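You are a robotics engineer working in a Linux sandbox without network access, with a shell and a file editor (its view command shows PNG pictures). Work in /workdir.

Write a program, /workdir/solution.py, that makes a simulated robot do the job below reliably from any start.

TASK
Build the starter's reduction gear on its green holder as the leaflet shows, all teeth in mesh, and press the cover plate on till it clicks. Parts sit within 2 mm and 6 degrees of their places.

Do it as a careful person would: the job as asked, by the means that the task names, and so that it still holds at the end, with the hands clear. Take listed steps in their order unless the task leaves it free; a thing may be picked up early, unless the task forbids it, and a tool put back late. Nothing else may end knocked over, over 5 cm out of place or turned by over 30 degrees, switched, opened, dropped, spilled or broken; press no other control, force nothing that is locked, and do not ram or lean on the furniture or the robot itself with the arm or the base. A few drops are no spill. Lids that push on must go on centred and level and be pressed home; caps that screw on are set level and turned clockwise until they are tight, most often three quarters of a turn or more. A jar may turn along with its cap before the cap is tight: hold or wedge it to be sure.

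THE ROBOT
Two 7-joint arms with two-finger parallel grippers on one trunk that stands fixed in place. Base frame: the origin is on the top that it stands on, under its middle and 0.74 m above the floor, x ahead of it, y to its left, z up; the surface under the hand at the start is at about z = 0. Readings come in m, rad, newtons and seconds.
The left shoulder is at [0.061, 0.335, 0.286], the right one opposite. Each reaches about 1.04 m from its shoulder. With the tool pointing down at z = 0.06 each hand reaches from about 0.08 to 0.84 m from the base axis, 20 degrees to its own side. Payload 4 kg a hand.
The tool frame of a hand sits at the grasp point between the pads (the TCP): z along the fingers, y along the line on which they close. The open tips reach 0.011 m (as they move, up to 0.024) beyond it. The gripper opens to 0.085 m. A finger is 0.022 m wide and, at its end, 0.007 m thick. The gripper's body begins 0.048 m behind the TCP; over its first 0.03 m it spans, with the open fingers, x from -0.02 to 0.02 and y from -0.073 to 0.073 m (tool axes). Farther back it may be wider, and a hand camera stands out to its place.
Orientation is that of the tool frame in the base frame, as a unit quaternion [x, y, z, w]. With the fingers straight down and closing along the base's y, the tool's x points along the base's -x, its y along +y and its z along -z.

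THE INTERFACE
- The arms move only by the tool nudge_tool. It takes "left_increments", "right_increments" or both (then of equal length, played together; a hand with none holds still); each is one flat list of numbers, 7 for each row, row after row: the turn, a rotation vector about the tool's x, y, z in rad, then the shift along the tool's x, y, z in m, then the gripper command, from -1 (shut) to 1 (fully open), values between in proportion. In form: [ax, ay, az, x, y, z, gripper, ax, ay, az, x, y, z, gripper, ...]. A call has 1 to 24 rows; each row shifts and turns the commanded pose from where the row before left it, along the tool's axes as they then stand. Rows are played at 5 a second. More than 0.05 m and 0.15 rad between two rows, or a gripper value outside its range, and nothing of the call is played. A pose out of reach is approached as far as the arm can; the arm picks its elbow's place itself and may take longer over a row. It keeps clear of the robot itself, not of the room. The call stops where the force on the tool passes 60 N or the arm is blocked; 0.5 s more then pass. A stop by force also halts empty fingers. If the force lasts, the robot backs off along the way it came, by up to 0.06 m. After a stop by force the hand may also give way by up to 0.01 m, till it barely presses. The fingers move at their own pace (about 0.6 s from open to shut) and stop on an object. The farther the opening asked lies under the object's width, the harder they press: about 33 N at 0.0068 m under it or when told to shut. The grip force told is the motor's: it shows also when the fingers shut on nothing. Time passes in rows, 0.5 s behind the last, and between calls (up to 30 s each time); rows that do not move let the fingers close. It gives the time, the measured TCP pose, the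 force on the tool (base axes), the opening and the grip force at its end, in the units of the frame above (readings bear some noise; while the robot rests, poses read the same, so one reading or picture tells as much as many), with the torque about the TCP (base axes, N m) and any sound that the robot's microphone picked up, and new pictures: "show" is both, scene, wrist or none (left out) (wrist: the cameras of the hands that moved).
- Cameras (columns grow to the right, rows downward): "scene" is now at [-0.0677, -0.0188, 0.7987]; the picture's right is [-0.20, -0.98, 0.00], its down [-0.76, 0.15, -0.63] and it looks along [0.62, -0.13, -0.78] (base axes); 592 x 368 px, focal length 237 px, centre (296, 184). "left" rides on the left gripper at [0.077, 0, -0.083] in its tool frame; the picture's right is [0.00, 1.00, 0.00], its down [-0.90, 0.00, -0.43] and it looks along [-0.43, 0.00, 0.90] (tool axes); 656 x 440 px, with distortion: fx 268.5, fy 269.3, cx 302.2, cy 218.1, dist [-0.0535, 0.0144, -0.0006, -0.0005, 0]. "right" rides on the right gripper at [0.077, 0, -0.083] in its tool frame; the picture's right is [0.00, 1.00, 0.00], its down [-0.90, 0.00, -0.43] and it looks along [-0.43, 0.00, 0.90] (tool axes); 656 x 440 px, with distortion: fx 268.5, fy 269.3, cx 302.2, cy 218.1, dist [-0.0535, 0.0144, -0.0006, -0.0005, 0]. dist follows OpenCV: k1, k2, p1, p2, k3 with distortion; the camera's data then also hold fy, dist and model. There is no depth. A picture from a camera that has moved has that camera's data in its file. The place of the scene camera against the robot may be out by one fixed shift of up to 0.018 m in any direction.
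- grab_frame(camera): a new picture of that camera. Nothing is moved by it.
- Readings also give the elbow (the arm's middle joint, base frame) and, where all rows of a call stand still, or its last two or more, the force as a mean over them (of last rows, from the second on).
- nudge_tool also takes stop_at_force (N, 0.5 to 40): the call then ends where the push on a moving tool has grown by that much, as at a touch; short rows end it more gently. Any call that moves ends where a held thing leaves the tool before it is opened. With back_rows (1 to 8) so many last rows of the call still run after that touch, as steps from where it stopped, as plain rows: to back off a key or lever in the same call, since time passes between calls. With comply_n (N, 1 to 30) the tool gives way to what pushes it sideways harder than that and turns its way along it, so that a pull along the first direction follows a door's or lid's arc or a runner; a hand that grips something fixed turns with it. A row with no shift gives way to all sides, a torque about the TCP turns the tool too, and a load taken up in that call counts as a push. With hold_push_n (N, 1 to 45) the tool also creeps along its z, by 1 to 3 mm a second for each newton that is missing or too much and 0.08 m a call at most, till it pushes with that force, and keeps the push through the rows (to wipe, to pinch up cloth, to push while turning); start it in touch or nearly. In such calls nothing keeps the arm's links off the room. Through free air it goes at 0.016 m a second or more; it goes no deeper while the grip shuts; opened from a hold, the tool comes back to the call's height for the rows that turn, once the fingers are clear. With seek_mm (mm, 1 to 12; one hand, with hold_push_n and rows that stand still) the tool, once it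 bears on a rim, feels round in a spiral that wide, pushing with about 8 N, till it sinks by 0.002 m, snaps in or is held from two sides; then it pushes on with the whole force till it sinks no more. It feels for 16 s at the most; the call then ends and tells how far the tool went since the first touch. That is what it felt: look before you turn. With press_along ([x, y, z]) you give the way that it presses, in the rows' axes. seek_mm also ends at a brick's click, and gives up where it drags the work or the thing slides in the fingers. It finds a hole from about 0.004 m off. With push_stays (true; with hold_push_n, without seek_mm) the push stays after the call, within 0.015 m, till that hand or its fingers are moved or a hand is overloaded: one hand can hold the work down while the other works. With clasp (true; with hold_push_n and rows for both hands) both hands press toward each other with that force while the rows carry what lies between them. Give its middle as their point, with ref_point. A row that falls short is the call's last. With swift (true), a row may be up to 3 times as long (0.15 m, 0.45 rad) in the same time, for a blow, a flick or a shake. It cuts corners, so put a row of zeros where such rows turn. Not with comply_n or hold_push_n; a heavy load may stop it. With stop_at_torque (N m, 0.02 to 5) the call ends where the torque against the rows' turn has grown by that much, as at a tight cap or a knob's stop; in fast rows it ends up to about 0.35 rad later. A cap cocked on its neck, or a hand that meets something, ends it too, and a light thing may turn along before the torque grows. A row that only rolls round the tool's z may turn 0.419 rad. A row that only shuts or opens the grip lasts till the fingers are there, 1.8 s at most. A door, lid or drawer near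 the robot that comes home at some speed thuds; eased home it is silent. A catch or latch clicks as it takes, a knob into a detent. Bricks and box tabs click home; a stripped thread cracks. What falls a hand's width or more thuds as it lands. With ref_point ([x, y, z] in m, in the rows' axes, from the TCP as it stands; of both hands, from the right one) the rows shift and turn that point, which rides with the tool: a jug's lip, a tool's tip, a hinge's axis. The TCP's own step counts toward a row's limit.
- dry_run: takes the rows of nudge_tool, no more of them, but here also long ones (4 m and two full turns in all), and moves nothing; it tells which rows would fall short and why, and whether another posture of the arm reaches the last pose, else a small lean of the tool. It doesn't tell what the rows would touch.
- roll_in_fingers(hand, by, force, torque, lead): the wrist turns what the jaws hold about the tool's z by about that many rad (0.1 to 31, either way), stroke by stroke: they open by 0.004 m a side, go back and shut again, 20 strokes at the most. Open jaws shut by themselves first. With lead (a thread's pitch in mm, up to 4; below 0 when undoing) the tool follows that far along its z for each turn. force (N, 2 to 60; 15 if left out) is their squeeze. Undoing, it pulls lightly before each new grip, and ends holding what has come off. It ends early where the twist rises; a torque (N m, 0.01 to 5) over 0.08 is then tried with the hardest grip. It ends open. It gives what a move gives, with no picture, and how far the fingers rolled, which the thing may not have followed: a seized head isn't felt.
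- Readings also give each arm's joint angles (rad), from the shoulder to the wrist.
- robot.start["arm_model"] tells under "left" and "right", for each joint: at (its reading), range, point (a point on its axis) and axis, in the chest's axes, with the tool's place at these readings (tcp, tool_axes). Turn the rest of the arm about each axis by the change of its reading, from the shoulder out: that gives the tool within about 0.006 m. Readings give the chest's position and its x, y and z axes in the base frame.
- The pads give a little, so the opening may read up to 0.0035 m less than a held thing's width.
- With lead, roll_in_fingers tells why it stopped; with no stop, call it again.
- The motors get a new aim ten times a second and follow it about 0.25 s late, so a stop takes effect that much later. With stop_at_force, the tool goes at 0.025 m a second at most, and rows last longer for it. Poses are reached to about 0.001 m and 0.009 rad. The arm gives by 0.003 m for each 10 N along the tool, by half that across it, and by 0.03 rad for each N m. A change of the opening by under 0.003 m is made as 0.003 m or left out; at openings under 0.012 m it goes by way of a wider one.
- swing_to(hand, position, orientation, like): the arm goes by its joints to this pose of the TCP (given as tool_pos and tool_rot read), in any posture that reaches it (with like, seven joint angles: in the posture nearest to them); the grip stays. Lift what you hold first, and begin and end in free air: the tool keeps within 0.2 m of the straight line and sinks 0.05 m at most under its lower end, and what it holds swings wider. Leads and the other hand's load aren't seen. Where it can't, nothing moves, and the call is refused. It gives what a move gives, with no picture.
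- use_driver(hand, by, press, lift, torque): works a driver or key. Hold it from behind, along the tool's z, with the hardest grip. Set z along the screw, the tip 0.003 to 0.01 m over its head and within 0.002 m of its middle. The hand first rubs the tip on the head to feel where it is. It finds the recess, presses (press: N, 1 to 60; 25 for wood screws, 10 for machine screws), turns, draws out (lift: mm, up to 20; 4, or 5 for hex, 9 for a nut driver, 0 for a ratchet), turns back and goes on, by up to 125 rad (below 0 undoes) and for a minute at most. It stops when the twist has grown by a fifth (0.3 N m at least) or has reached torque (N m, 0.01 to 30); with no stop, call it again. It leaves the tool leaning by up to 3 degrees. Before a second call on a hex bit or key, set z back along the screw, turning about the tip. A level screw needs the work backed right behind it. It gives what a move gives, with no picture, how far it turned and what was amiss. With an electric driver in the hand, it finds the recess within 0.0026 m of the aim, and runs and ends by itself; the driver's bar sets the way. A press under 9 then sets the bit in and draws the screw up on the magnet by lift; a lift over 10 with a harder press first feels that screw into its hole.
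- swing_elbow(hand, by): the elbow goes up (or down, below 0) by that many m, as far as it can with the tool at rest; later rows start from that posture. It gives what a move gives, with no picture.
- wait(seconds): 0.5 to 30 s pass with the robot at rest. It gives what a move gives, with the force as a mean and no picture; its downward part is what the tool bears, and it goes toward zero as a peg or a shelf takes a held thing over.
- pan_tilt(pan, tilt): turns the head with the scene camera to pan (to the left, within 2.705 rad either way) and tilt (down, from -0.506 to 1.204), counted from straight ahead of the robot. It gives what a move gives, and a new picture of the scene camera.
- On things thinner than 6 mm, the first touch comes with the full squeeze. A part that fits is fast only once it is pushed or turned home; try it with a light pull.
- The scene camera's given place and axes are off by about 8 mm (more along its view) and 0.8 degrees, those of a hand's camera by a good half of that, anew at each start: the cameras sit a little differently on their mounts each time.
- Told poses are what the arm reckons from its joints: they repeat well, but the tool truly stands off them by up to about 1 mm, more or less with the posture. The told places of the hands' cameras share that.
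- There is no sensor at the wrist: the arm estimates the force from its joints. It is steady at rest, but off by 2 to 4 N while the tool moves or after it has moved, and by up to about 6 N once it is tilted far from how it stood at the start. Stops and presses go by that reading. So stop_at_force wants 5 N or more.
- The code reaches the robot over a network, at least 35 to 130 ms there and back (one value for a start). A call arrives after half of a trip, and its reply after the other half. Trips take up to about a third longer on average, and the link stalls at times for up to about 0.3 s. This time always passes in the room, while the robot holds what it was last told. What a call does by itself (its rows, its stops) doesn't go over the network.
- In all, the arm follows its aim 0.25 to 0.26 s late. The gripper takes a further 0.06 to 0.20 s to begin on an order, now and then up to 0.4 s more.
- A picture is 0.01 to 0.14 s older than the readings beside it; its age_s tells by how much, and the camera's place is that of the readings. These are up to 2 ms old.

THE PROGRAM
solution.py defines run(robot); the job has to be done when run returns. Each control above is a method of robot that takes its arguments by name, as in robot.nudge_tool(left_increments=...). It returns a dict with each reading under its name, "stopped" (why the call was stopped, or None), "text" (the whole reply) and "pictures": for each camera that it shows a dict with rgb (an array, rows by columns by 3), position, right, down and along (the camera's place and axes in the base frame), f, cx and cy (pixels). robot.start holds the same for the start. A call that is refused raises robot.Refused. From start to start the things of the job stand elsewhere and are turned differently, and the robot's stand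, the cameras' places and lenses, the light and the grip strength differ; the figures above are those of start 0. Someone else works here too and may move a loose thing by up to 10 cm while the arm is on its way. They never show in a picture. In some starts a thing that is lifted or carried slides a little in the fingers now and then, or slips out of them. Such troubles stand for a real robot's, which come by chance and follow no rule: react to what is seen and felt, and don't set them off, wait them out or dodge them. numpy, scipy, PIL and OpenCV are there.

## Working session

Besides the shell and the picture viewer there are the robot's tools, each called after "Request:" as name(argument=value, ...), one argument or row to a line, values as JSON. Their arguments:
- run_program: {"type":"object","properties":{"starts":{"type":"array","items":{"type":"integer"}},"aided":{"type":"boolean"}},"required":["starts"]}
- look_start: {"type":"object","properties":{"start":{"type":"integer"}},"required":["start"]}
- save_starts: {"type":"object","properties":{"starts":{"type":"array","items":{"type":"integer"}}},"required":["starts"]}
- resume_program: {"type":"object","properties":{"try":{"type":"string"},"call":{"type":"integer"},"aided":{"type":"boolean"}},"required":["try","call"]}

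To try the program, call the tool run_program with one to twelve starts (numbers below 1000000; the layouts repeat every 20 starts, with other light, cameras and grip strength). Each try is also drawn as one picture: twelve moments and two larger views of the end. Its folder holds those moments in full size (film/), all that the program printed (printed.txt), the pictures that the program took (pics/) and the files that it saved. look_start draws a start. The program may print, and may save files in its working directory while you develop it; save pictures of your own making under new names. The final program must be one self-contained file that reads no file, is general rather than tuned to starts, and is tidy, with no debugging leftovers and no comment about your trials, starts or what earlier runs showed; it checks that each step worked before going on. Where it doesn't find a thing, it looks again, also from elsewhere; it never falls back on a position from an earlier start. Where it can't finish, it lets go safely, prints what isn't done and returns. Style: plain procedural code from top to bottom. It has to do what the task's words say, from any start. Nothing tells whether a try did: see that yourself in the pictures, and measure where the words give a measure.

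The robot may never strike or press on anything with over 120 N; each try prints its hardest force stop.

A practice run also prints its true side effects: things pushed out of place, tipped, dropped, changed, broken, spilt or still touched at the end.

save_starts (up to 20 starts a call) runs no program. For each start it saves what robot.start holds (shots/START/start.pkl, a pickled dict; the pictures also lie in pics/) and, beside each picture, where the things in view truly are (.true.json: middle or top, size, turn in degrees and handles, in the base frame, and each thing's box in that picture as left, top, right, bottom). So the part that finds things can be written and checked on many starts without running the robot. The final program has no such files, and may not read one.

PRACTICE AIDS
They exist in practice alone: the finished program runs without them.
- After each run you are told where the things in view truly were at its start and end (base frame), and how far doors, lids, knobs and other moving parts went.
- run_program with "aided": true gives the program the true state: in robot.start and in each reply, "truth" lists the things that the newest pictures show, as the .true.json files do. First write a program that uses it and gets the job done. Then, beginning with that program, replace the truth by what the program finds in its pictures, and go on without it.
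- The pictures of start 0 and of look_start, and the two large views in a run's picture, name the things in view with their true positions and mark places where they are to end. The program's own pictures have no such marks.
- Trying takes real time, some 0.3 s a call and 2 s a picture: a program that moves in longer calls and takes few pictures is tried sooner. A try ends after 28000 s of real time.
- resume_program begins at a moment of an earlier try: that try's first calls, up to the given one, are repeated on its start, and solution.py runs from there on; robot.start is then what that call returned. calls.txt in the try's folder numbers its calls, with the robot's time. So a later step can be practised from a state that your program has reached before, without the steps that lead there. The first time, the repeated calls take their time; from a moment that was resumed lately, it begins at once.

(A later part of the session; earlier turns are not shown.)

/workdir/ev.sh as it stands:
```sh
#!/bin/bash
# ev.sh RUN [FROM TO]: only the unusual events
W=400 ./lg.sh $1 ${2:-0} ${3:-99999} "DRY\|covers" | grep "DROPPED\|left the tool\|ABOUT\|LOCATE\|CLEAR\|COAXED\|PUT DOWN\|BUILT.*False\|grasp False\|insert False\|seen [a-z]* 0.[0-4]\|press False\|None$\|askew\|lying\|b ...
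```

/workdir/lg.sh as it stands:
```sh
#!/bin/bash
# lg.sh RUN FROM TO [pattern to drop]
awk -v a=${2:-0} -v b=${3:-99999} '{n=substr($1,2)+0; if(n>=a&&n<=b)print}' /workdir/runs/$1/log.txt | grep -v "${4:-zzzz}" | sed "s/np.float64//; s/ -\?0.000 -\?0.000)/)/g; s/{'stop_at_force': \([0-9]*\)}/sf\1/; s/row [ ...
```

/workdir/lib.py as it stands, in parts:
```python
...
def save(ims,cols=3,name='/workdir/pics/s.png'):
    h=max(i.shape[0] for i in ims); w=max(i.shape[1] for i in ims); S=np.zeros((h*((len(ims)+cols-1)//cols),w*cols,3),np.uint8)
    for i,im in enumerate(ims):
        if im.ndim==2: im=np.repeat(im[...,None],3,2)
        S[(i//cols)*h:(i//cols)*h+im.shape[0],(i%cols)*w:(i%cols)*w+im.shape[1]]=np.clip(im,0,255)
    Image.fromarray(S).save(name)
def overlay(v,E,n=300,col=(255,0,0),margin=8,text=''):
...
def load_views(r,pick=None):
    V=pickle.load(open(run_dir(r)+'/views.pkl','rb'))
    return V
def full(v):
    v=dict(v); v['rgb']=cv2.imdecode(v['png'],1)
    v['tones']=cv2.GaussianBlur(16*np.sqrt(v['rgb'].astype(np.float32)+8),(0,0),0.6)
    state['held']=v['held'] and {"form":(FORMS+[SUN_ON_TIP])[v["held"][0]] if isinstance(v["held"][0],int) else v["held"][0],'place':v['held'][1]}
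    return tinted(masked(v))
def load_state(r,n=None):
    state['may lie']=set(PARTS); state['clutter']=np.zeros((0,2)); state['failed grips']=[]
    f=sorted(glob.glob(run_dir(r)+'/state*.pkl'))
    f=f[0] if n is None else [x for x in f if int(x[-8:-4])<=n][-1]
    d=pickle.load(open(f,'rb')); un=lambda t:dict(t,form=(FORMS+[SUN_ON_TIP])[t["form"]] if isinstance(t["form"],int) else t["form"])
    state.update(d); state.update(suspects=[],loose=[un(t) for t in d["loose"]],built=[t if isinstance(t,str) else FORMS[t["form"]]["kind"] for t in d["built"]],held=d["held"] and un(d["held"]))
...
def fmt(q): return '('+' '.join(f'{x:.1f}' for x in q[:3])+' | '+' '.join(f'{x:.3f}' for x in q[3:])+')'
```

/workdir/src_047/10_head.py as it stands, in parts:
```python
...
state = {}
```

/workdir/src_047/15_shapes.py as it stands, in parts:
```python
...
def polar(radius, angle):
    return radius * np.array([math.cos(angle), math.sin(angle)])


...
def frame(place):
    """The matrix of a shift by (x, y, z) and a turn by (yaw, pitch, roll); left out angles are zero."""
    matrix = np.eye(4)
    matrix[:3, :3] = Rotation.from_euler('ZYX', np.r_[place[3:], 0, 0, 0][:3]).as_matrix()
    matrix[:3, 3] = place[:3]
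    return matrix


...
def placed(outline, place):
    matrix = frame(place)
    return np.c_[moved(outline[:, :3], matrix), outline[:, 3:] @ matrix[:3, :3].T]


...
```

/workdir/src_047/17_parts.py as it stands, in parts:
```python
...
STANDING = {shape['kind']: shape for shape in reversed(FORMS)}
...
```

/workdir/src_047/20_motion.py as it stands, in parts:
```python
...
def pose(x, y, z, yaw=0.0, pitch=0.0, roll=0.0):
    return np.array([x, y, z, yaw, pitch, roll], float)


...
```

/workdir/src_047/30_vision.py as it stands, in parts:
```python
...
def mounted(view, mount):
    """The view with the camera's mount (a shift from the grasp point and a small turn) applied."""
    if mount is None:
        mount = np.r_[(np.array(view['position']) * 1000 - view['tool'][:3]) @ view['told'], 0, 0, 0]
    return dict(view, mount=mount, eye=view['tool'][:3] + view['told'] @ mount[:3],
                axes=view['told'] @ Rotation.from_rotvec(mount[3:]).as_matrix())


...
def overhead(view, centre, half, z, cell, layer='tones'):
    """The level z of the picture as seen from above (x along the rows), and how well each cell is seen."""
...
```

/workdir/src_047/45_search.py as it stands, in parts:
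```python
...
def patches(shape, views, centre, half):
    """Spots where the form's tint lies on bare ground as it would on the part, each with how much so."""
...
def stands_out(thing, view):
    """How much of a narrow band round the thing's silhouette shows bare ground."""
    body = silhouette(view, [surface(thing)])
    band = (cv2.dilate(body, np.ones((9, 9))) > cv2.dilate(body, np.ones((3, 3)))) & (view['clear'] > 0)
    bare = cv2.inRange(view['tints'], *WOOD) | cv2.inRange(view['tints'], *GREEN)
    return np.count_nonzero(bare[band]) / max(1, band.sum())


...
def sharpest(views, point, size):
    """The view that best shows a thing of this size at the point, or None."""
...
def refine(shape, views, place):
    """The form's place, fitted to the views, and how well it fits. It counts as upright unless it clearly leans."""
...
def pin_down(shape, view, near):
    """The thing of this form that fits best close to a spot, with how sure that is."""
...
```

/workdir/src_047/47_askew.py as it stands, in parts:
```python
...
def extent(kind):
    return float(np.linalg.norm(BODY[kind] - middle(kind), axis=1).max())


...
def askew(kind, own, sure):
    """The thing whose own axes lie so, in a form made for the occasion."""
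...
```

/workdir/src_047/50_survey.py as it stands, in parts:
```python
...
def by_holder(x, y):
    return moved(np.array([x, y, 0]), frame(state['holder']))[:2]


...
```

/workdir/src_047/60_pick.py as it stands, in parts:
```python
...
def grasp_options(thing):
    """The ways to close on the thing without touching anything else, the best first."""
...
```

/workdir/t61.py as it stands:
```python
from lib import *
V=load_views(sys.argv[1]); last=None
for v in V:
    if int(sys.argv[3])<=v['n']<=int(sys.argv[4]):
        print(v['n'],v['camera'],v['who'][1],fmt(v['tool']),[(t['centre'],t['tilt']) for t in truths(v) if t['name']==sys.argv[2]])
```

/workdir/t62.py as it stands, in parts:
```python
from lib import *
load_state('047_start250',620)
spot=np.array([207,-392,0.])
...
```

```bash
cd /workdir && cat > t63.py <<'EOF'
from lib import *
load_state('047_start250',54)
V=[mounted(full(v),state['mount'][v['camera']]) if 'mounted' not in v and 0 else full(v) for v in load_views('047_start250') if 10<=v['n']<=54]
state['loose']=[]; state['may lie']={'carrier'}
P=patches(STANDING['planet'],V,by_holder(-80,0),500)
ims=[]
for share,near in P:
    v=sharpest(V,near+[0,0,STANDING['planet']['level']],extent('planet'))
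    t=pin_down(STANDING['planet'],v,near)
    print(round(share,2),near,v['n'],fmt(t['place']),round(t['sure'],2),round(refine(STANDING['planet'],[v],t['place'])[1],2))
near=np.array([209,-390.,0])
for v in V:
    if overhead(v,near+[0,0,12],12,12,12)[1].min()>0:
        t=pin_down(STANDING['planet'],v,near)
        print(v['n'],fmt(t['place']),round(t['sure'],2),stands_out(t,v))
        ims.append(overlay(v,placed(STANDING['planet']['outline'],t['place']),margin=25,text=str(v['n'])))
save(ims,4)
EOF
python t63.py; sed -n '/^def mounted/,/^$/p;/^def picture/,/^$/p' src/*.py; cat dev/log.py | head -80
```

```text
0.91 [359.14  66.33   0.  ] 42 (359.0 67.6 -1.2 | 0.000 0.000 0.000) 0.71 0.72
0.88 [ 249.14 -243.67    0.  ] 52 (248.0 -243.9 -1.3 | 0.000 0.000 0.000) 0.66 0.66
0.71 [353.14 426.33   0.  ] 26 (357.1 430.0 -1.2 | 0.000 0.000 0.000) 0.56 0.69
0.54 [ 211.14 -389.67    0.  ] 54 (211.3 -389.2 -1.3 | 0.000 0.000 0.000) 0.5 0.5
0.46 [207.14 106.33   0.  ] 24 (208.3 104.5 -1.2 | 0.000 0.000 0.000) 0.21 0.34
0.39 [421.14 434.33   0.  ] 26 (417.7 426.8 -1.2 | 0.000 0.000 0.000) 0.12 0.26
0.38 [207.14 182.33   0.  ] 24 (206.0 181.5 -1.2 | 0.000 0.000 0.000) 0.63 0.75
0.37 [267.14 212.33   0.  ] 28 (269.2 213.9 -1.2 | 0.000 0.000 0.000) 0.56 0.65
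0.36 [225.14 254.33   0.  ] 28 (225.7 255.6 -1.2 | 0.000 0.000 0.000) 0.59 0.65
18 (210.7 -392.7 -1.2 | 0.000 0.000 0.000) 0.68 1.0
22 (209.9 -392.4 -1.2 | 0.000 0.000 0.000) 0.6 1.0
44 (208.9 -397.5 -1.3 | 0.000 0.000 0.000) 0.74 1.0
50 (206.9 -391.0 -1.3 | 0.000 0.000 0.000) 0.52 1.0
52 (210.0 -388.7 -1.3 | 0.000 0.000 0.000) 0.55 1.0
54 (211.4 -391.2 -1.3 | 0.000 0.000 0.000) 0.51 1.0
def picture(camera):
    """The newest picture of a camera, with the place from which it was taken."""
    view = dict(state['reply']['pictures'][camera], camera=camera)
    u, _, v = np.linalg.svd(np.stack([view['right'], view['down'], view['along']], axis=1))
    view['told'] = u @ v
    view['tones'] = cv2.GaussianBlur(16 * np.sqrt(view['rgb'].astype(np.float32) + 8), (0, 0), 0.6)
    if camera == 'scene':
        view.update(eye=np.array(view['position']) * 1000, axes=view['told'], fy=view['f'], dist=np.zeros(5),
                    clear=np.ones(view['rgb'].shape[:2], np.uint8))
        return view
    view.update(tool=measured(camera), width=opening(camera))
    return tinted(masked(mounted(view, state['mount'].get(camera))))

def mounted(view, mount):
    """The view with the camera's mount (a shift from the grasp point and a small turn) applied."""
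    if mount is None:
        mount = np.r_[(np.array(view['position']) * 1000 - view['tool'][:3]) @ view['told'], 0, 0, 0]
    return dict(view, mount=mount, eye=view['tool'][:3] + view['told'] @ mount[:3],
                axes=view['told'] @ Rotation.from_rotvec(mount[3:]).as_matrix())



import pickle,time,sys,traceback
np.set_printoptions(suppress=True,precision=2,linewidth=200)
LOG=open('log.txt','w'); VIEWS=[]; CALLS=[0]; LAST=['']; T0=time.time()
def log(*a): print(f"[{CALLS[0]} {state['reply'].get('time',0):.0f}s]",*a,file=LOG,flush=True)
def fmt(q): return '('+' '.join(f'{x:.1f}' for x in q[:3])+' | '+' '.join(f'{x:.3f}' for x in q[3:])+')'
class Counted:
    def __init__(s,r): s.r=r; s.start=r.start; s.Refused=r.Refused
    def __getattr__(s,n):
        f=getattr(s.r,n)
        def g(**k):
            CALLS[0]+=1
            r=f(**k)
            if n in('swing_elbow','swing_to'): print(CALLS[0],'ELBOW',n,k['hand'],np.array(state['reply'][k['hand']+'_joint angles']),np.array(r[k['hand']+'_joint angles']),r['stopped'],file=JL,flush=True)
            if n=='dry_run' and 'every row is in reach' not in r['text']:
                t=r['text'].replace('\n',' '); t=t[t.find('(row')+1:][:40]
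                if t!=LAST[0]: log('DRY',r['text'][:170].replace('\n',' '))
                LAST[0]=t
            return r
        return g
def wrap(name,after):
    f=globals()[name]
    def g(*a,**k):
        r=f(*a,**k); after(r,*a,**k); return r
    globals()[name]=g
JL=open('joints.txt','w')
def a_play(r,hand,path,**o):
    m=measured(hand); e=m-path[-1]; rp=state['reply']
    print(CALLS[0],hand[0],sys._getframe(3).f_code.co_name,fmt(m),np.array(rp[hand+'_joint angles']),np.array(rp[hand+'_elbow']),file=JL,flush=True)
    if r or o.get('hold_push_n') or o.get('stop_at_force') or np.abs(e)[:3].max()>2.5 or np.abs(e)[3:].max()>0.03:
        log('  ',sys._getframe(2).f_code.co_name,sys._getframe(3).f_code.co_name,hand[0],fmt(m),'e',fmt(e),'F',rp[hand+'_ft_force'],'w %.1f'%opening(hand),{k:v for k,v in o.items() if k not in('show','press_along')},(r or '')[11:90],rp.get('heard',''))
    elif rp.get('heard'): log('  HEARD',rp['heard'])
wrap('play',a_play)
def ix(f): return ([g is f for g in FORMS]+[True]).index(True) if 'outline' in f else f
def a_picture(v,c):
    if c=='scene': return
    v['truth']=state['reply'].get('truth'); v['n']=CALLS[0]
    d={k:x for k,x in v.items() if k not in('tones','tints','clear','past_fingers','rgb')}
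    d.update(png=cv2.imencode('.png',v['rgb'])[1],who=[sys._getframe(i).f_code.co_name for i in range(2,6)],held=state.get('held') and (ix(state['held']['form']),state['held']['place']),built=len(state['built']))
    VIEWS.append(d)
wrap('picture',a_picture)
def name(t): return t['form']['kind']+('-askew' if is_askew(t['form']) else '' if t['form'] is STANDING[t['form']['kind']] else '-blank' if t['form'] is BLANK_DAMPER else '-tip' if t['form'] is SUN_ON_TIP else '-lying')
def snap():
    d={k:v for k,v in state.items() if k not in('robot','reply','loose','held','trail','suspects')}
    d.update(loose=[dict(t,form=ix(t['form'])) for t in state['loose']],held=state['held'] and dict(state['held'],form=ix(state['held']['form'])),calls=CALLS[0])
    pickle.dump(d,open(f'state{CALLS[0]:04d}.pkl','wb'))
def brief(ts): return ' '.join(f"{name(t)}({t['place'][0]:.0f},{t['place'][1]:.0f}){t['sure']:.2f}" for t in ts)
def sus(): return ' suspects '+' '.join(f"({p['place'][0]:.0f},{p['place'][1]:.0f}){promise(p):.2f}" for p in state['suspects'])
def a_stock(r,wide=False):
    log('STOCK',wide,state['holder seen by'],state.get('block'),state['leaflet']); log('  ',brief(state['loose']),sus()); snap()
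wrap('take_stock',a_stock)
wrap('revisit',lambda r,t,v:log(' revisit',name(t),fmt(t['place']),'->',r and (name(r),fmt(r['place']),round(r['sure'],2))))
wrap('choose_grasp',lambda r,t:log(' choose',name(t),r and (r['hand'],fmt(r['pose']),r['detour'],r['width'],round(r['open'],1),'deep %.1f'%(np.linalg.norm((r['hover']-r['pose'])[:3])-14))))
wrap('refine',lambda r,sh,V,p:sys._getframe(2).f_code.co_name=='still_there' and log('  refine',len(V),fmt(r[0]-p),round(r[1],2)))
wrap('grasp',lambda r,p,t,a=None:log(' grasp',r,'w %.1f'%opening(p['hand']),state['held'] and fmt(state['held']['place'])))
wrap('note_gear',lambda r,v:log(' gear',state['play'],'pin %.3f'%state['pin']))
wrap('seen_home',lambda r,h,k:log(' seen',k,'%.2f'%r))
wrap('insert',lambda r,h,k,q:log(' insert',r,fmt(measured(h)-q)))
wrap('put_down',lambda r,h:log(' PUT DOWN',r))
wrap('look_about',lambda r,k,s:(log(' ABOUT',fmt(s),brief(t for t in state['loose'] if t['form']['kind']==k),sus()),snap()))
wrap('press_home',lambda r,h,k:log(' press',r,state['heard']))
KEY={'case':'gear case','carrier':'planet carrier','damper':'gear damper','ring':'ring gear','bush':'planet bush','planet':'planet gear','sun':'sun gear','cover':'cover plate'}
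def truth_of(v,kind):
    t=v.get('truth') or []
    if isinstance(t,dict): t=[x for l in t.values() for x in (l['things'] if isinstance(l,dict) else l)]
    return [x for x in t if x['name']==KEY[kind]]
def a_locate(r,k,V,spot,*a):
    own=frame(r['place'])@frame(r['form']['origin']); c=moved(middle(k),own)
    log(' LOCATE',k,'%.2f'%r['sure'],c,'tilt %.0f'%math.degrees(lean_of(own)),'TRUE',[(x['centre'],x['tilt']) for x in truth_of(V[0],k) if np.hypot(*(np.array(x['centre'][:2])*1000-spot[:2]))<90])
wrap('locate',a_locate)

wrap('coax',lambda r,t,w:log(' COAXED'))
wrap('clear_gear',lambda r,*a:log(' CLEAR',r))
_bi=build_in
def build_in(k):
    snap(); r=_bi(k); log('BUILT',k,r,'real %.0f'%(time.time()-T0)); return r
_run=run
def run(robot):
    try: _run(Counted(robot))
```

View /workdir/pics/s.png

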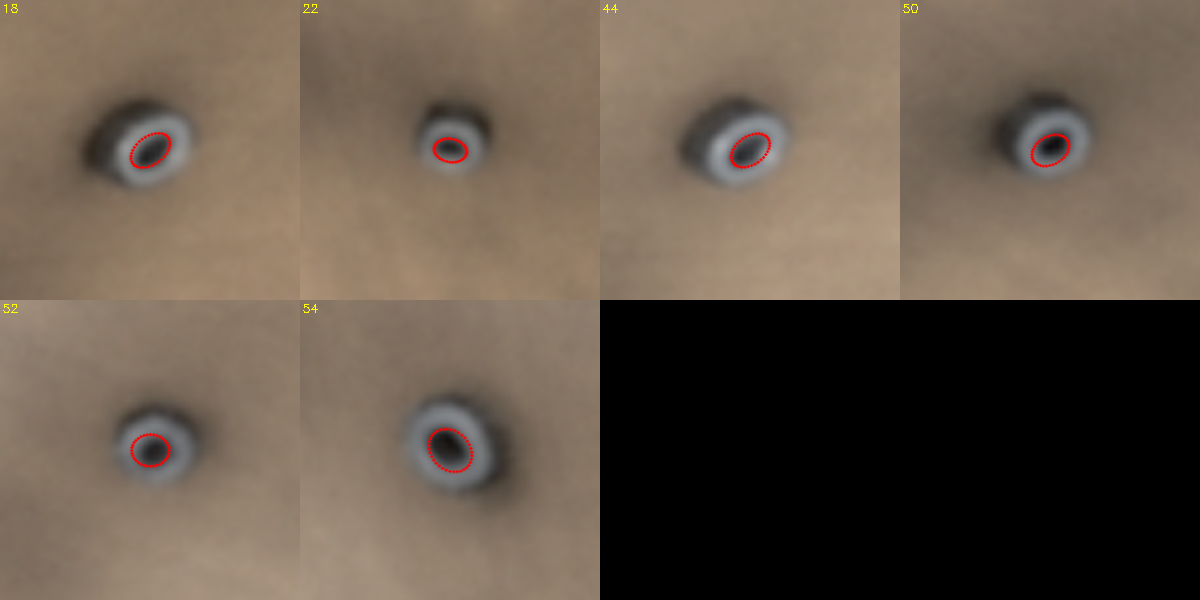

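```bash
cd /workdir && W=170 ./ev.sh 047_start247 | tail -70
```

```text
[930] LOCATE bush 0.00 [ 85.16 -11.59 3.51] tilt 51 TRUE []
[938] LOCATE bush 0.51 [246.69 475.69 3.55] tilt 86 TRUE []
[939] choose bush-askew (left, (247 473 29 | 4.155 -0.132 -0.078), 1, (12.0), np.float64(20.4), deep 4.0)
[965] PUT DOWN [ 244.23 -241.46 14.17]
[980] ABOUT (244 -241 14 | ) bush-lying(247,-245)0.55 suspects (205,472)0.31
[984] choose bush-lying (left, (236 -234 26 | -0.815 -0.800 0.000), 1, 11.0, 23.0, deep 2.0)
[987] revisit bush-lying (246 -245 -0 | 2.326) -> (bush-lying, (246 -245 -0 | 0.199), (0.9))
[992] choose bush-lying (right, (260 -242 26 | -2.942 -0.800 0.000), 1, 11.0, 23.0, deep 2.0)
[997] revisit bush-lying (246 -245 -0 | 0.199) -> (bush-lying, (247 -245 -0 | 0.271), (0.83))
[998] choose bush-lying (right, (261 -241 26 | -2.871 -0.800 0.000), 1, 11.0, 23.0, deep 2.0)
[1005] grasp False w 22 None
[1007] revisit bush-lying (247 -245 -0 | 0.283) -> None
[1015] ABOUT (247 -245 -0 | 0.283) bush-lying(238,-248)0.55 suspects (205,472)0.31
[1018] choose bush-lying (left, (252 -245 26 | 0.225 0.800 0.000), 1, 11.0, 23.0, deep 2.0)
[1022] revisit bush-lying (237 -248 -0 | 0.225) -> (bush-lying, (237 -248 -0 | 0.180), (0.83))
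[1023] choose bush-lying (left, (251 -245 26 | 0.180 0.800 -0.000), 1, 11.0, 23.0, deep 2.0)
[1030] grasp False w 22 None
[1032] revisit bush-lying (237 -248 -0 | 0.193) -> None
[1045] ABOUT (237 -248 -0 | 0.193) bush-lying(222,-252)0.52 suspects (205,472)0.31
[1047] choose bush-lying (left, (236 -252 26 | -0.047 0.800 0.000), 1, 11.0, 23.0, deep 2.0)
[1050] revisit bush-lying (221 -251 -0 | -0.047) -> (bush-lying, (221 -251 -0 | -0.083), (0.82))
[1051] choose bush-lying (left, (236 -252 26 | -0.083 0.800 0.000), 1, 11.0, 23.0, deep 2.0)
[1059] grasp False w 23 None
[1061] revisit bush-lying (221 -251 -0 | -0.011) -> (bush-lying, (221 -251 -0 | -0.034), (0.84))
[1062] choose bush-lying (left, (235 -252 26 | -0.034 0.800 0.000), 1, 11.0, 23.0, deep 2.0)
[1125] PUT DOWN None
[1129] revisit bush (267 120 -0 | 2.356) -> None
[1141] ABOUT (267 120 -0 | 2.356) bush(268,-69)0.77 suspects (115,-3)0.84 (73,5)0.79 (93,5)0.58
[1141] choose bush None
[1162] revisit bush (267 -68 5 | 0.000) -> None
[1182] ABOUT (267 -68 5 | 0.000) suspects (115,-3)0.84 (75,-4)0.65 (265,114)0.51
[1199] LOCATE bush 0.00 [116.54 -19.98 9.88] tilt 87 TRUE []
[1211] LOCATE bush 0.00 [59.43 -7.53 5.18] tilt 80 TRUE []
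[1225] LOCATE bush 0.61 [271.17 119.64 9.63] tilt 82 TRUE []
[1226] choose bush-askew (right, (267 117 30 | -2.348 -0.006 0.081), 1, (11.0), np.float64(20.1), deep 5.9)
[1243] PUT DOWN [116 89.94 13.68]
[1248] ABOUT (116 89 13 | ) bush-lying(123,92)0.45 suspects 
[1249] choose bush-lying (right, (123 92 26 | -1.504), 2, 11.0, 23.0, deep 5.0)
[1252] revisit bush-lying (123 91 -0 | 1.638) -> (bush-lying, (120 91 -0 | 1.612), (0.66))
[1253] choose bush-lying (right, (120 92 26 | -1.529), 2, 11.0, 23.0, deep 5.0)
[1260] grasp False w 23 None
[1262] revisit bush-lying (120 91 -0 | 1.646) -> (bush-lying, (118 91 -0 | 1.662), (0.69))
[1263] choose bush-lying (right, (118 91 27 | 0.091), 2, 12.0, 24.0, deep 4.0)
[1279] PUT DOWN None
[1285] choose bush-lying (left, (203 250 26 | 3.927 -0.800 0.000), 1, 11.0, 23.0, deep 2.0)
[1295] revisit bush-lying (192 239 -0 | 0.785) -> (bush-lying, (191 240 -0 | 0.769), (0.85))
[1296] choose bush-lying (left, (201 250 26 | 0.769 0.800 -0.000), 1, 11.0, 23.0, deep 2.0)
[1303] grasp False w 22 None
[1309] revisit bush-lying (191 240 -0 | 0.757) -> (bush-lying, (189 241 -0 | 0.759), (0.78))
[1310] choose bush-lying (left, (200 251 26 | 3.900 -0.800 0.000), 1, 11.0, 23.0, deep 2.0)
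[1363] PUT DOWN None
[1366] revisit bush (142 -60 -0 | 3.927) -> None
[1377] ABOUT (142 -60 -0 | 3.927) bush-lying(389,80)0.48 bush(269,-68)0.77 suspects (150,-63)0.52 (143,-65)0.51
[1377] choose bush-lying None
[1379] revisit bush-lying (388 80 -0 | 1.545) -> None
[1390] ABOUT (388 80 -0 | 1.545) bush(269,-68)0.77 bush(145,-58)0.59 suspects (129,-62)0.64 (150,-63)0.52
[1443] revisit bush (145 -57 -0 | 0.000) -> None
[1447] ABOUT (145 -57 -0 | 0.000) bush(269,-68)0.77 suspects (145,-65)0.43
[1447] choose bush None
[1449] revisit bush (269 -68 5 | 0.000) -> None
[1455] ABOUT (269 -68 5 | 0.000) suspects (152,-58)0.36
[1485] LOCATE bush 0.40 [144.57 -58.96 7.46] tilt 80 TRUE []
[1486] choose bush-askew (left, (143 -58 28 | 1.845 0.038 -0.045), 1, (11.0), np.float64(20.3), deep 5.8)
[1510] PUT DOWN [192.72 121.48 12 ]
[1524] ABOUT (192 121 12 | ) suspects (195,121)0.65
[1552] LOCATE bush 0.45 [193.44 126.79 7.42] tilt 82 TRUE []
[1553] choose bush-askew (right, (187 125 28 | -2.572 0.004 0.101), 1, (11.0), np.float64(20.2), deep 5.2)
[1584] PUT DOWN [319.39 59.29 11.51]
[1836] ABOUT (319 59 11 | ) suspects 
[1836] BUILT bush False real 3240
```

```bash
cd /workdir && W=200 ./ev.sh 047_start247 | head -32; grep STOCK runs/047_start247/log.txt | head -1 | cut -c1-200; python t61.py 047_start247 'planet bush' 500 1200 | tail -30
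```

```text
[73] DROPPED case seat (290 -113 167 | -0.662) w 0.0
[81] LOCATE case 0.15 [351.11 -14.21 38.24] tilt 148 TRUE []
[81] CLEAR False
[86] ABOUT (290 -113 167 | -0.662) case(352,-14)0.81 suspects 
[194] DROPPED damper seat (328 -127 144 | 0.524) w 0.0
[205] LOCATE damper 0.20 [259.28 -93.89 82.16] tilt 89 TRUE [([0.314, -0.144, 0.015], 0), ([0.264, -0.09, 0.085], 0)]
[205] CLEAR False
[210] ABOUT (328 -127 144 | 0.524) damper(213,349)0.64 damper(437,-195)0.85 damper-blank(424,129)0.61 damper-blank(312,-147)0.49 suspects 
[241] choose damper-blank (right, (423 129 94 | -2.000), 3, 8.2, 20.2, deep 6.5)
[243] revisit damper-blank (423 129 62 | 2.712) -> None
[248] ABOUT (423 129 62 | 2.712) damper(213,349)0.64 damper-blank(312,-147)0.49 damper(182,184)0.55 suspects (429,87)0.71
[248] choose damper None
[250] revisit damper (181 183 -0 | 1.224) -> None
[256] ABOUT (181 183 -0 | 1.224) damper(213,349)0.64 damper-blank(312,-147)0.49 suspects (429,87)0.71
[256] choose damper-blank None
[258] revisit damper-blank (311 -147 5 | 2.185) -> (damper, (314 -144 5 | 2.230), (0.65))
[258] choose damper None
[268] LOCATE damper 0.50 [ 315.61 -143.21 11.44] tilt 96 TRUE [([0.328, -0.127, 0.085], 0), ([0.314, -0.144, 0.015], 0), ([0.264, -0.09, 0.085], 0)]
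[269] choose damper-askew (left, (302 -157 32 | 3.714 0.608 -0.170), 2, (8.2), np.float64(16.5), deep 3.0)
[286] PUT DOWN [ 167.74 -238.02 10.69]
[300] ABOUT (167 -238 10 | ) damper(213,349)0.64 damper(168,-239)0.91 suspects (429,87)0.71
[365] DROPPED ring seat (307 -90 135 | -3.142) w 62.4
[379] LOCATE ring 0.65 [298.23 -68.72 98.61] tilt 1 TRUE [([0.301, -0.064, 0.099], 0)]
[384] choose ring-askew (right, (271 -86 125 | -1.208 0.651 -0.008), 1, (6.3), np.float64(20.1), deep 4.3)
[401] PUT DOWN [143.43 180.88 9.66]
[408] ABOUT (143 180 9 | ) ring(144,180)0.87 suspects 
[422] LOCATE ring 0.06 [292.54 -63.38 94.36] tilt 103 TRUE []
[422] CLEAR False
[439] ABOUT (307 -90 135 | -3.142) ring(144,180)0.87 suspects 
[662] PUT DOWN None
[676] DROPPED bush seat (311 -108 142 | -3.491) w 3.5
[684] LOCATE bush 0.00 [321.12 -77.98 88.82] tilt 88 TRUE [([0.321, -0.077, 0.083], 0), ([0.29, -0.084, 0.083], 0), ([0.268, -0.068, 0.014], 0)]
[53 118s] STOCK False {'left': array([307.26, -90.24,  -0.61,  -0.  ]), 'right': array([307.85, -90.01,  -0.64,   0.  ])} [417.85 143.94   0.     1.6 ] [482.85 -54.87   0.     0.  ]
923 left look_down (152.8 -81.9 189.6 | 2.140 0.002 0.004) [([0.321, -0.077, 0.083], 0), ([0.29, -0.084, 0.083], 0), ([0.268, -0.068, 0.014], 0)]
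930 left look_down (142.4 -65.2 189.5 | 2.138 0.005 0.004) [([0.321, -0.077, 0.083], 0), ([0.29, -0.084, 0.083], 0), ([0.268, -0.068, 0.014], 0)]
933 left look_down (222.8 511.3 151.6 | 2.143 0.000 0.000) []
936 left look_down (249.3 471.7 149.6 | 2.143 0.000 0.000) []
938 left look_down (232.7 457.5 149.5 | 3.743 0.000 0.000) [([0.268, -0.068, 0.014], 0)]
968 left look_down (279.4 -230.4 239.6 | 0.311 0.004 0.003) [([0.321, -0.077, 0.083], 0), ([0.29, -0.084, 0.083], 0)]
980 left look_down (217.9 -215.4 240.2 | 2.349 0.000 -0.004) [([0.321, -0.077, 0.083], 0), ([0.29, -0.084, 0.083], 0)]
987 left look_down (319.4 -268.6 134.1 | -0.311 -0.001 0.004) [([0.321, -0.077, 0.083], 0), ([0.268, -0.068, 0.014], 0)]
997 right look_down (199.5 -184.4 134.9 | -4.046 -0.001 -0.002) [([0.321, -0.077, 0.083], 0), ([0.29, -0.084, 0.083], 0), ([0.268, -0.068, 0.014], 0)]
1001 right grasp (261.7 -241.0 42.0 | -2.862 -0.802 -0.008) [([0.321, -0.077, 0.083], 0), ([0.268, -0.068, 0.014], 0)]
1007 right look_down (233.0 -320.5 135.5 | -1.768 0.002 -0.006) [([0.321, -0.077, 0.083], 0), ([0.268, -0.068, 0.014], 0)]
1010 right look_down (229.2 -211.7 238.7 | -4.263 0.007 -0.007) [([0.321, -0.077, 0.083], 0), ([0.29, -0.084, 0.083], 0), ([0.268, -0.068, 0.014], 0)]
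1015 right look_down (263.1 -278.9 240.0 | -1.122 0.000 0.004) [([0.321, -0.077, 0.083], 0), ([0.268, -0.068, 0.014], 0)]
1022 left look_down (313.2 -231.2 136.5 | 0.222 0.001 -0.006) [([0.321, -0.077, 0.083], 0), ([0.29, -0.084, 0.083], 0), ([0.268, -0.068, 0.014], 0)]
1026 left grasp (252.0 -245.8 41.9 | 0.181 0.801 -0.004) [([0.321, -0.077, 0.083], 0)]
1032 left look_down (313.2 -234.5 135.1 | 0.182 -0.002 0.004) [([0.321, -0.077, 0.083], 0), ([0.29, -0.084, 0.083], 0), ([0.268, -0.068, 0.014], 0)]
1034 left look_down (272.7 -237.7 240.5 | 0.295 -0.003 -0.005) [([0.321, -0.077, 0.083], 0), ([0.29, -0.084, 0.083], 0), ([0.268, -0.068, 0.014], 0)]
1045 left look_down (211.5 -222.1 240.0 | 2.338 -0.003 -0.003) [([0.321, -0.077, 0.083], 0), ([0.29, -0.084, 0.083], 0), ([0.268, -0.068, 0.014], 0)]
1050 left look_down (298.6 -256.1 135.6 | -0.046 0.004 0.002) [([0.321, -0.077, 0.083], 0), ([0.29, -0.084, 0.083], 0), ([0.268, -0.068, 0.014], 0)]
1055 left grasp (236.2 -253.0 42.4 | -0.081 0.802 -0.002) [([0.321, -0.077, 0.083], 0)]
1061 left look_down (298.5 -258.0 135.0 | -0.088 0.004 0.004) [([0.321, -0.077, 0.083], 0), ([0.29, -0.084, 0.083], 0), ([0.268, -0.068, 0.014], 0)]
1129 left look_down (213.4 174.4 135.6 | 2.360 -0.004 -0.000) [([0.321, -0.077, 0.083], 0)]
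1131 left look_down (295.2 144.7 240.3 | 0.762 0.003 -0.003) [([0.321, -0.077, 0.083], 0), ([0.268, -0.068, 0.014], 0)]
1141 left look_down (232.0 110.3 239.4 | 3.410 0.004 -0.003) [([0.321, -0.077, 0.083], 0), ([0.29, -0.084, 0.083], 0), ([0.268, -0.068, 0.014], 0)]
1162 left look_down (341.3 -89.8 134.9 | -0.275 0.002 0.002) [([0.321, -0.077, 0.083], 0), ([0.29, -0.084, 0.083], 0), ([0.268, -0.068, 0.014], 0)]
1165 left look_down (300.2 -51.8 239.4 | 0.472 -0.001 -0.004) [([0.321, -0.077, 0.083], 0), ([0.29, -0.084, 0.083], 0), ([0.268, -0.068, 0.014], 0)]
1182 left look_down (238.5 -47.0 240.0 | 2.509 0.009 -0.003) [([0.321, -0.077, 0.083], 0), ([0.29, -0.084, 0.083], 0)]
1185 left look_down (164.7 -6.5 150.0 | -0.084 0.000 0.002) [([0.321, -0.077, 0.083], 0), ([0.29, -0.084, 0.083], 0), ([0.268, -0.068, 0.014], 0)]
1188 left look_down (153.9 -31.2 150.3 | 2.515 0.000 0.000) [([0.321, -0.077, 0.083], 0), ([0.268, -0.068, 0.014], 0)]
1199 left look_down (166.9 -12.5 220.6 | -0.186 0.003 0.006) [([0.321, -0.077, 0.083], 0), ([0.29, -0.084, 0.083], 0), ([0.268, -0.068, 0.014], 0)]
```

```bash
cd /workdir && cat src/10*.py src/17*.py
```

```text
"""Builds the starter's reduction gear on its green holder and presses the cover plate on.

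Lengths are in mm and angles in rad. A hand's pose is (x, y, z, yaw, pitch, roll); at zero
angles the fingers point down and close along y, and the camera rides on the -x side.
"""
import functools
import itertools
import math

import cv2
import numpy as np
from scipy.optimize import least_squares
from scipy.spatial.transform import Rotation

TURN = 2 * math.pi
HANDS = ('left', 'right')
SIDE = {'left': 1, 'right': -1}
OTHER = {'left': 'right', 'right': 'left'}
SHOULDER = {'left': np.array([61.0, 335.0]), 'right': np.array([61.0, -335.0])}
FINGERS_DOWN = np.diag([-1.0, 1.0, -1.0])
OPEN = 85.0
SKY = 135.0  # everything on the table but the leaflet is lower than this

state = {}


# ---------------------------------------------------------------- the parts
# A tint is a range of (warmth, greenness, lightness), each counted from that of the table.

ANY = (-99.0, -99.0, -99.0), (99.0, 99.0, 99.0)
GREY = (-0.8, -0.1, -0.25), (-0.17, 0.08, 2.0)
DARK = (-0.8, -0.1, -3.0), (-0.08, 0.08, -0.2)
METAL = DARK[0], GREY[1]
BROWN = (0.08, -0.02, -0.6), (0.9, 0.14, 1.0)
WOOD = (-0.14, -0.06, -1.2), (0.4, 0.09, 0.7)
PLAIN = (-0.12, -0.04, -0.5), (0.17, 0.04, 0.5)
GREEN = (-1.6, 0.15, -2.5), (-0.1, 1.2, 0.8)
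YELLOW = (-0.35, 0.07, -0.2), (0.9, 0.35, 2.0)

POCKET = mirrored(edge((47.3, 0, 44), (47.3, 6.6, 44), 3), edge((51.05, 0, 44), (51.05, 9, 44), 4),
                  edge((39.6, 8.3, 44), (46.3, 8.3, 44), 3), edge((42, 12.14, 44), (49, 12.14, 44), 4),
                  arc(42.05, 44, 12, start=0.33, end=TURN / 6), arc(35.4, 44, 12, start=0.16, end=TURN / 6))
CASE_RIM = turned(threefold(POCKET), TURN / 2)
EAR = np.vstack([arc(3.8, 22, 14, (56, 0)), arc(9, 22, 16, (56, 0), -1.3, 1.3),
                 mirrored(edge((49, 10.8, 22), (58, 8.8, 22), 6))])
RING_RIM = threefold(mirrored(arc(35, 14, 14, start=0.14, end=TURN / 6)))
LUGS = threefold(mirrored(edge((36, 3, 14), (45, 3, 14), 7), edge((46, 0, 14), (46, 2, 14), 2)))
BUSH = np.vstack([arc(5.5, 11.5, 28), arc(3.2, 12, 16)])
BLOCK = np.vstack([oblong(-64.5, 64.5, 29.5, 63, 50, 3), arc(7, 63, 25, (40, 0)), arc(7, 63, 25, (-40, 0))])
PIN = arc(2.4, 80, 12, (18.75, 0))
THIRDS = np.arange(3) * TURN / 3

# The parts, in the axes in which they stand at the start.
SOLID = {'case': [tube(35.4, 42, 16, 44), tube(7, 42, 16, 22), tube(11, 16, 0, 17), box((40, -9.5, 16), (64, 9.5, 22)),
                  *(box((40, -12, 16), (51, 12, 44), yaw + TURN / 2) for yaw in THIRDS)],
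         'carrier': [tube(0, 6, 0, 61), tube(0, 26, 60, 66),
                     *(tube(0, 3, 65, 80, polar(18.75, yaw)) for yaw in THIRDS)],
         'damper': [box((-4, -8, 0), (4, 8, 4)), box((-4, 3, 0), (4, 8, 14)), box((-4, -8, 0), (4, -3, 14))],
         'ring': [tube(28.9, 35, 0, 14, teeth=28.9), *(box((34, -3, 4), (46, 3, 14), yaw) for yaw in THIRDS)],
         'bush': [tube(3, 5.4, 0, 12)],
         'planet': [tube(5.4, 12.3, 0, 12, teeth=12.3)],
         'sun': [tube(0, 3, 59, 64), tube(0, 8.8, 63, 76, teeth=8.8), tube(0, 6, 75, 101)],
         'cover': [tube(8, 42, 0, 3), tube(8, 16, 0, 13)]}

# Points on and in each thing.
BODY = {**{kind: filled(solid) for kind, solid in SOLID.items()},
        'block': walls(BLOCK[::2]),
        'holder': walls(np.vstack([oblong(-50, 75, 60, 8, 18, 0), arc(30, 62, 30), arc(6, 80, 6, (56, 0))])),
        'leaflet': np.array([(0.55 * z, y, z) for y in range(-220, 221, 11) for z in range(0, 271, 9)]),
        'wall': np.array([(400, y, z) for y in range(-900, 901, 36) for z in range(0, 750, 36)])}

# Points on the robot's foot, trunk, front plate and shoulders.
ROBOT = [walls(arc(56, 30, 36, (-8, 0))), walls(arc(40, 700, 20, (-20, 0)), step=15),
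         walls(oblong(0, 74, 26, 98, 8, 0), 70),
         *(walls(arc(46, 330, 24, SHOULDER[hand]), step=15) for hand in HANDS)]

# Edges that a picture of the gear shows only when the part is at home.
MARKS = {'case': CASE_RIM, 'carrier': arc(25.6, 66, 60), 'damper': mirrored(edge((-2.5, 3.6, 13), (2.5, 3.6, 13), 8)),
         'ring': spokes(30, 13.5, 100), 'bush': arc(5.5, 11.5, 28), 'planet': spokes(11, 11.5, 50),
         'sun': arc(5.5, 101, 36), 'cover': arc(16, 13, 40)}

# In the order of the leaflet. count: how many there are; seat: the height of the part's axes when it is home;
# entry: how far above that it first meets the others; drop: how far above it is let go, at the least;
# lean: how far the hand may lean to put it in; top, tips, press: where, how far open and with which forces
# the fingers press it home.
PARTS = {kind: dict(zip(('count', 'seat', 'entry', 'drop', 'lean', 'top', 'tips', 'press'), row)) for kind, *row in (
    ('case', 1, 48, 18, 1.5, 0.05, 92, 70, (12, 25)),
    ('carrier', 1, 11, 60, 20, 0.95, 77, 0, (15,)),
    ('damper', 3, 78, 14, 4, 0.05, 92, 0, (15,)),
    ('ring', 1, 78, 14, 4, 0.05, 92, 58, (15,)),
    ('bush', 3, 77, 14, 4, 0.05, 91.5, 0, (15,)),
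    ('planet', 3, 77, 15, 4, 0.05, 91.5, 0, (15,)),
    ('sun', 1, 14, 13, 5.5, 0.95, 115, 0, (15,)),
    ('cover', 1, 92, 24, 5, 0.05, 105, 18, (15, 25, 35, 45)))}
RIM = 92.0  # the height of the case's rim on the holder


def form(kind, outline, period, tint, level, face, around, grips, origin=(0, 0, 0), tilt=0.0):
    """One way in which a thing rests, in axes that stand level on the table.

    period: the turn after which it looks the same; level, face, around: the height and the radii at which its tint
    is, and is not, to be seen; grips: (x, y, z, yaw, width, bite, roll), where and how wide the fingers take it and how
    far their tips reach beyond; origin: the place of the axes in which it stands; tilt: how far it may lean.
    """
    return {'kind': kind, 'outline': np.vstack(outline), 'period': period, 'tint': tint, 'level': level, 'face': face,
            'around': around, 'grips': grips, 'origin': origin, 'tilt': tilt}


def all_round(z, width, bite, count=18):
    return [(0, 0, z, k * TURN / count, width, bite, 0) for k in range(count)]


def sides(x, z, width, bite):
    return [(x, 0, z, yaw, width, bite, 0) for yaw in (0, TURN / 2)]


def ends(x, z, width, bite):
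    return [(x, 0, z, yaw, width, bite, 0) for yaw in (TURN / 4, -TURN / 4)]


WALL_GRIPS = [(*polar(37.8, k * TURN / 3 + by), 44, k * TURN / 3 + by + side * TURN / 4, 8.0, 11, 0)
              for k in range(3) for by in (-0.3, 0, 0.3) for side in (-1, 1)]
CARRIER_LIES = (-49, 0, 5.7, 0, 1.25)
# A damper with its slot out of sight rests on its head or on an end. A quarter turn lays either of them flat.
BLANK_DAMPER = form('damper', [oblong(-4, 4, 7.5, 15, 8, 0.8)], TURN / 2, DARK, 13, (1, 3), 15,
                    sides(0, 14, 15.2, 6.5) + ends(0, 14, 8.2, 6.5), (0, 0, 14.5, 0, 0, TURN / 2))
FORMS = [
    form('case', [CASE_RIM, EAR, arc(14, 22, 30)], TURN, GREY, 44, (24, 38.5), 70, WALL_GRIPS),
    form('carrier', [arc(25.6, 66, 70), arc(3.3, 66, 12), threefold(PIN)], TURN / 3, GREY, 66, (10, 22), 36,
         all_round(63, 51.6, 4.5), tilt=0.1),
    form('carrier', [mirrored(edge((-47, 6, 6.3), (2, 6, 22.5), 14)), edge((-49.5, -4, 11), (-49.5, 4, 11), 6),
                     placed(np.vstack([arc(25.7, 60, 24, start=1.4, end=4.9), arc(25.7, 66, 44),
                                       mirrored(edge((0, 26, 60.5), (0, 26, 65.5), 9))]), CARRIER_LIES)],
         TURN, GREY, 22, (1, 4), 62, sides(10.8, 25.6, 51.6, 8), CARRIER_LIES),
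    form('damper', [oblong(-4, 4, 8, 14, 8, 0.8)], TURN / 2, DARK, 12, (1, 3), 15,
         ends(0, 14, 8.2, 5.5) + sides(0, 14, 16.2, 5.5)),
    form('damper', [mirrored(edge((-6.7, 0, 7.5), (-6.7, 7, 7.5), 5), edge((-6, 8, 8), (6, 8, 8), 8),
                             edge((-3, 3, 8), (5, 3, 8), 6), edge((7, 4.5, 8), (7, 7.5, 8), 3),
                             edge((-3.8, 0, 8), (-3.8, 2, 8), 2))],
         TURN, DARK, 7, (5.5,), 16, sides(0, 8, 16.2, 5) + ends(0, 8, 14.2, 5), (-7, 0, 4, 0, TURN / 4)),
    BLANK_DAMPER,
    form('ring', [RING_RIM, LUGS], TURN / 3, GREY, 14, (32,), 19, all_round(14, 70.3, 5.5, 6)),
    form('bush', [arc(5.2, 11.5, 28), arc(2.7, 12, 16)], 0, BROWN, 11, (4.4,), 10, all_round(12, 11.0, 4.8)),
    form('bush', [mirrored(edge((-5, 5.2, 5.5), (5, 5.2, 5.5), 10), edge((-6, 0, 10), (-6, 4, 10), 4),
                           edge((6, 0, 10), (6, 4, 10), 4))],
         TURN / 2, BROWN, 8, (2, 4), 13, sides(1, 8, 11.0, 5) + ends(0, 8, 12.0, 4), (-6, 0, 5.5, 0, TURN / 4)),
    form('planet', [arc(5.25, 12, 36)], 0, GREY, 12, (7.5, 9.5), 18, all_round(12, 24.3, 4.8)),
    form('planet', [mirrored(edge((-4, 12.3, 12.3), (4, 12.3, 12.3), 6), edge((-6, 0, 22), (-6, 10, 19), 9),
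                             edge((6, 0, 22), (6, 10, 19), 9))],
         TURN / 2, METAL, 20, (2, 4.5), 19, sides(3, 13, 24.3, 3) + ends(0, 20, 12.0, 5), (-6, 0, 12.3, 0, TURN / 4)),
    form('sun', [arc(4.4, 101, 24), arc(6, 100, 36)], 0, GREY, 101, (2, 4), 15, all_round(101, 11.7, 16)),
    form('sun', [mirrored(edge((-2, 5.4, 8.2), (19, 5.4, 6), 14), edge((-16, 8.3, 9.7), (-5, 8.3, 8.5), 8),
                          edge((-3.2, 0, 16), (-3.2, 6, 14), 4),
                          edge((-16.5, 3.5, 15), (-16.5, 8, 13), 4), edge((21.4, 0, 11), (21.4, 3.5, 10), 4))],
         TURN, METAL, 12, (2, 4), 28, sides(9, 8.5, 11.7, 5) + ends(0.4, 8.5, 42.0, 4), (-79.6, 0, 16.3, 0, 1.675)),
    form('cover', [arc(42, 3, 80), arc(8, 13, 24)], 0, YELLOW, 4, (22, 36), 50, all_round(13, 32.0, 7.5))]
STANDING = {shape['kind']: shape for shape in reversed(FORMS)}
LYING_CARRIER, LYING_DAMPER = FORMS[2], FORMS[4]
# Out of its block, the sun gear stands only where it is set down with care.
SUN_ON_TIP = form('sun', [arc(4.4, 42, 36), arc(6, 41, 14)], 0, GREY, 42, (2, 4), 15, all_round(42, 11.7, 16),
                  (0, 0, -59))


def across(width, low, high, radius=0):
    strip = np.array([(radius, y * min(width / 6, 4), z) for y in (-1, 0, 1) for z in np.linspace(low, high, 9)])
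    return [(moved(strip, frame([0, 0, 0, yaw])), (*polar(1, yaw), 0), width)
            for yaw in np.arange(0, TURN if radius else TURN / 2, TURN / 36)]


def flats(width, way, outline):
    return [(outline[:, :3], way, width)]


# Where a part can be taken in any attitude: points half way between the pads, the line of closing, and the width.
PINCHES = {'case': across(32, 0, 12) + across(8, 34, 44, 37.8),
           'carrier': across(11.7, 25, 45) + across(51.6, 60, 66),
           'damper': flats(8.2, (1, 0, 0), placed(oblong(-7, 7, 8, 0, 6, 0), [0, 0, 7, 0, TURN / 4]))
           + flats(16.2, (0, 1, 0), placed(oblong(-4, 4, 7, 0, 6, 0), [0, 0, 7, 0, 0, TURN / 4]))
           + flats(14.2, (0, 0, 1), oblong(-4, 4, 8, 7, 6, 0)),
           'ring': across(70.3, 0, 14) + across(6.3, 0, 14, 32) + flats(14, (0, 0, 1), arc(34, 7, 36)),
           'bush': across(11, 0, 12) + flats(12, (0, 0, 1), arc(5.5, 6, 24)),
           'planet': across(24.3, 0, 12) + across(7.6, 0, 12, 8.5) + flats(12, (0, 0, 1), arc(12, 6, 24)),
           'sun': across(11.7, 82, 98) + across(17.2, 64, 75),
           'cover': across(32, 4, 13) + across(84, 0, 3)}
```

```bash
cd /workdir && cat src/40*.py | head -60; cat > t64.py <<'EOF'
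from lib import *
load_state('047_start247',1141)
state['loose']=[t for t in state['loose'] if t['form']['kind']!='bush']
H=state['holder']
for ang in (150,180,210,120,90,0,45):
  for r in (38,45,52):
    xy=H[:2]+polar(r,math.radians(ang))
    own=frame([*xy,H[2]+8])
    t=askew('bush',own,1.0)
    t0=time.time(); o=grasp_options(t)
    s=grasp_options({'form':STANDING['bush'],'place':pose(*xy,H[2]+8),'sure':1})
    print(ang,r,len(o),len(s),o and (o[0]['hand'],fmt(o[0]['pose']),round(o[0]['cost'],1)),round(time.time()-t0,1))
EOF
python t64.py
```

```text
# ---------------------------------------------------------------- the holder and the cameras' mounts

def spot_holder(view, centre, half):
    """The holder's place (x, y, z, yaw, pitch, roll) in one picture, and how sure that is."""
    image, weight, points = overhead(view, centre, half, 30, 4)
    green = (image[..., 1] - image[..., 0] > 0.06 * image[..., 1]) & (image[..., 1] > image[..., 2]) & (weight > 0)
    amount = cv2.GaussianBlur(green.astype(np.float32), (0, 0), 9)
    if amount.max() < 0.45:
        return None, 0.0
    score, _, points = match([view], [np.vstack([arc(30, 62, 90), arc(17, 62, 50)])], points[peak(amount)], 90, 1.5)
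    near, yaws = points[peak(score)], np.arange(0, TURN, 0.04)
    score, best, points = match([view], [turned(oblong(-50, 75, 60, 6, 60, 2), yaw) for yaw in yaws], near, 120, 1.5)
    cell = peak(score * (np.linalg.norm(points[..., :2] - near[:2], axis=-1) < 5))
    return fit(lambda place: [(view, placed(HOLDER, place))], [*points[cell][:2], 0, yaws[best[cell]], 0, 0],
               [5, 5, 5, 0.05, 0.01, 0.01], (5, 3, 2, 1.5))


def calibrate(hand, views):
    """Finds how the hand's camera sits, from pictures of the holder and of the hand's own fingers."""
    spotted = [(view, *spot_holder(view, state['holder'], 120)) for view in views]
    spotted = [(view, project(view, placed(HOLDER, place)[:, :3])) for view, place, sure in spotted if sure > 0.5]
    if len(spotted) < 4:
        return False
    guess = np.r_[np.mean([view['mount'] for view, _ in spotted], axis=0), state['holder'][:4]]
    spread = np.array([6, 6, 6, 0.012, 0.012, 0.012, 30, 30, 2, 0.1])

    def misses(shift):
        numbers = guess + shift * spread
        points = placed(HOLDER, numbers[6:])[:, :3]
        return np.concatenate([0.2 * (project(mounted(view, numbers[:6]), points) - pixels).ravel()
                               for view, pixels in spotted] + [shift])

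    def scene(numbers, fingers):
        pairs, outline = [], placed(HOLDER, numbers[6:])
        for view, _ in spotted:
            view = mounted(view, numbers[:6])
            pairs.append((view, outline))
            if fingers:
                pairs.append((dict(view, clear=np.ones_like(view['clear'])), in_base(FINGERS, view['tool'])))
        return pairs

    numbers = guess + least_squares(misses, np.zeros(10), loss='soft_l1').x * spread
    numbers, _ = fit(lambda numbers: scene(numbers, False), numbers, spread * [1, 1, 1, 1, 1, 1, 1, 1, 0.01, 1])
    numbers, sure = fit(lambda numbers: scene(numbers, True), numbers, spread, (4, 3, 2, 1.5))
    if sure < 0.5:
        return False
    state['mount'][hand], state['holder seen by'][hand] = numbers[:6], numbers[6:]
    return True


150 38 0 0 [] 18.4
150 45 2 0 ('right', '(256.5 -52.7 33.2 | -0.873 -0.527 0.000)', np.float64(9.8)) 19.6
150 52 125 0 ('left', '(253.5 -52.9 38.6 | 2.269 0.252 0.000)', np.float64(3.4)) 23.2
180 38 0 0 [] 18.2
180 45 0 0 [] 18.9
180 52 0 0 [] 19.5
210 38 0 0 [] 18.2
210 45 0 0 [] 18.7
210 52 36 0 ('left', '(253.9 -126.6 33.3 | 4.014 0.442 0.000)', np.float64(3.4)) 21.5
120 38 0 0 [] 21.3
120 45 44 0 ('left', '(279.3 -40.6 36.6 | 2.094 0.287 0.000)', np.float64(5.0)) 21.5
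120 52 322 0 ('left', '(275.2 -37.0 35.2 | 2.269 0.332 0.000)', np.float64(2.6)) 22.5
90 38 0 0 [] 18.1
90 45 0 0 [] 20.1
90 52 107 0 ('right', '(304.2 -28.0 35.6 | -1.222 -0.291 0.000)', np.float64(3.7)) 23.0
0 38 0 0 [] 18.7
0 45 0 0 [] 19.0
0 52 0 0 [] 19.1
45 38 0 0 [] 17.7
45 45 0 0 [] 22.4
45 52 27 0 ('left', '(360.5 -44.0 32.1 | 0.524 0.639 0.000)', np.float64(5.1)) 27.4
```

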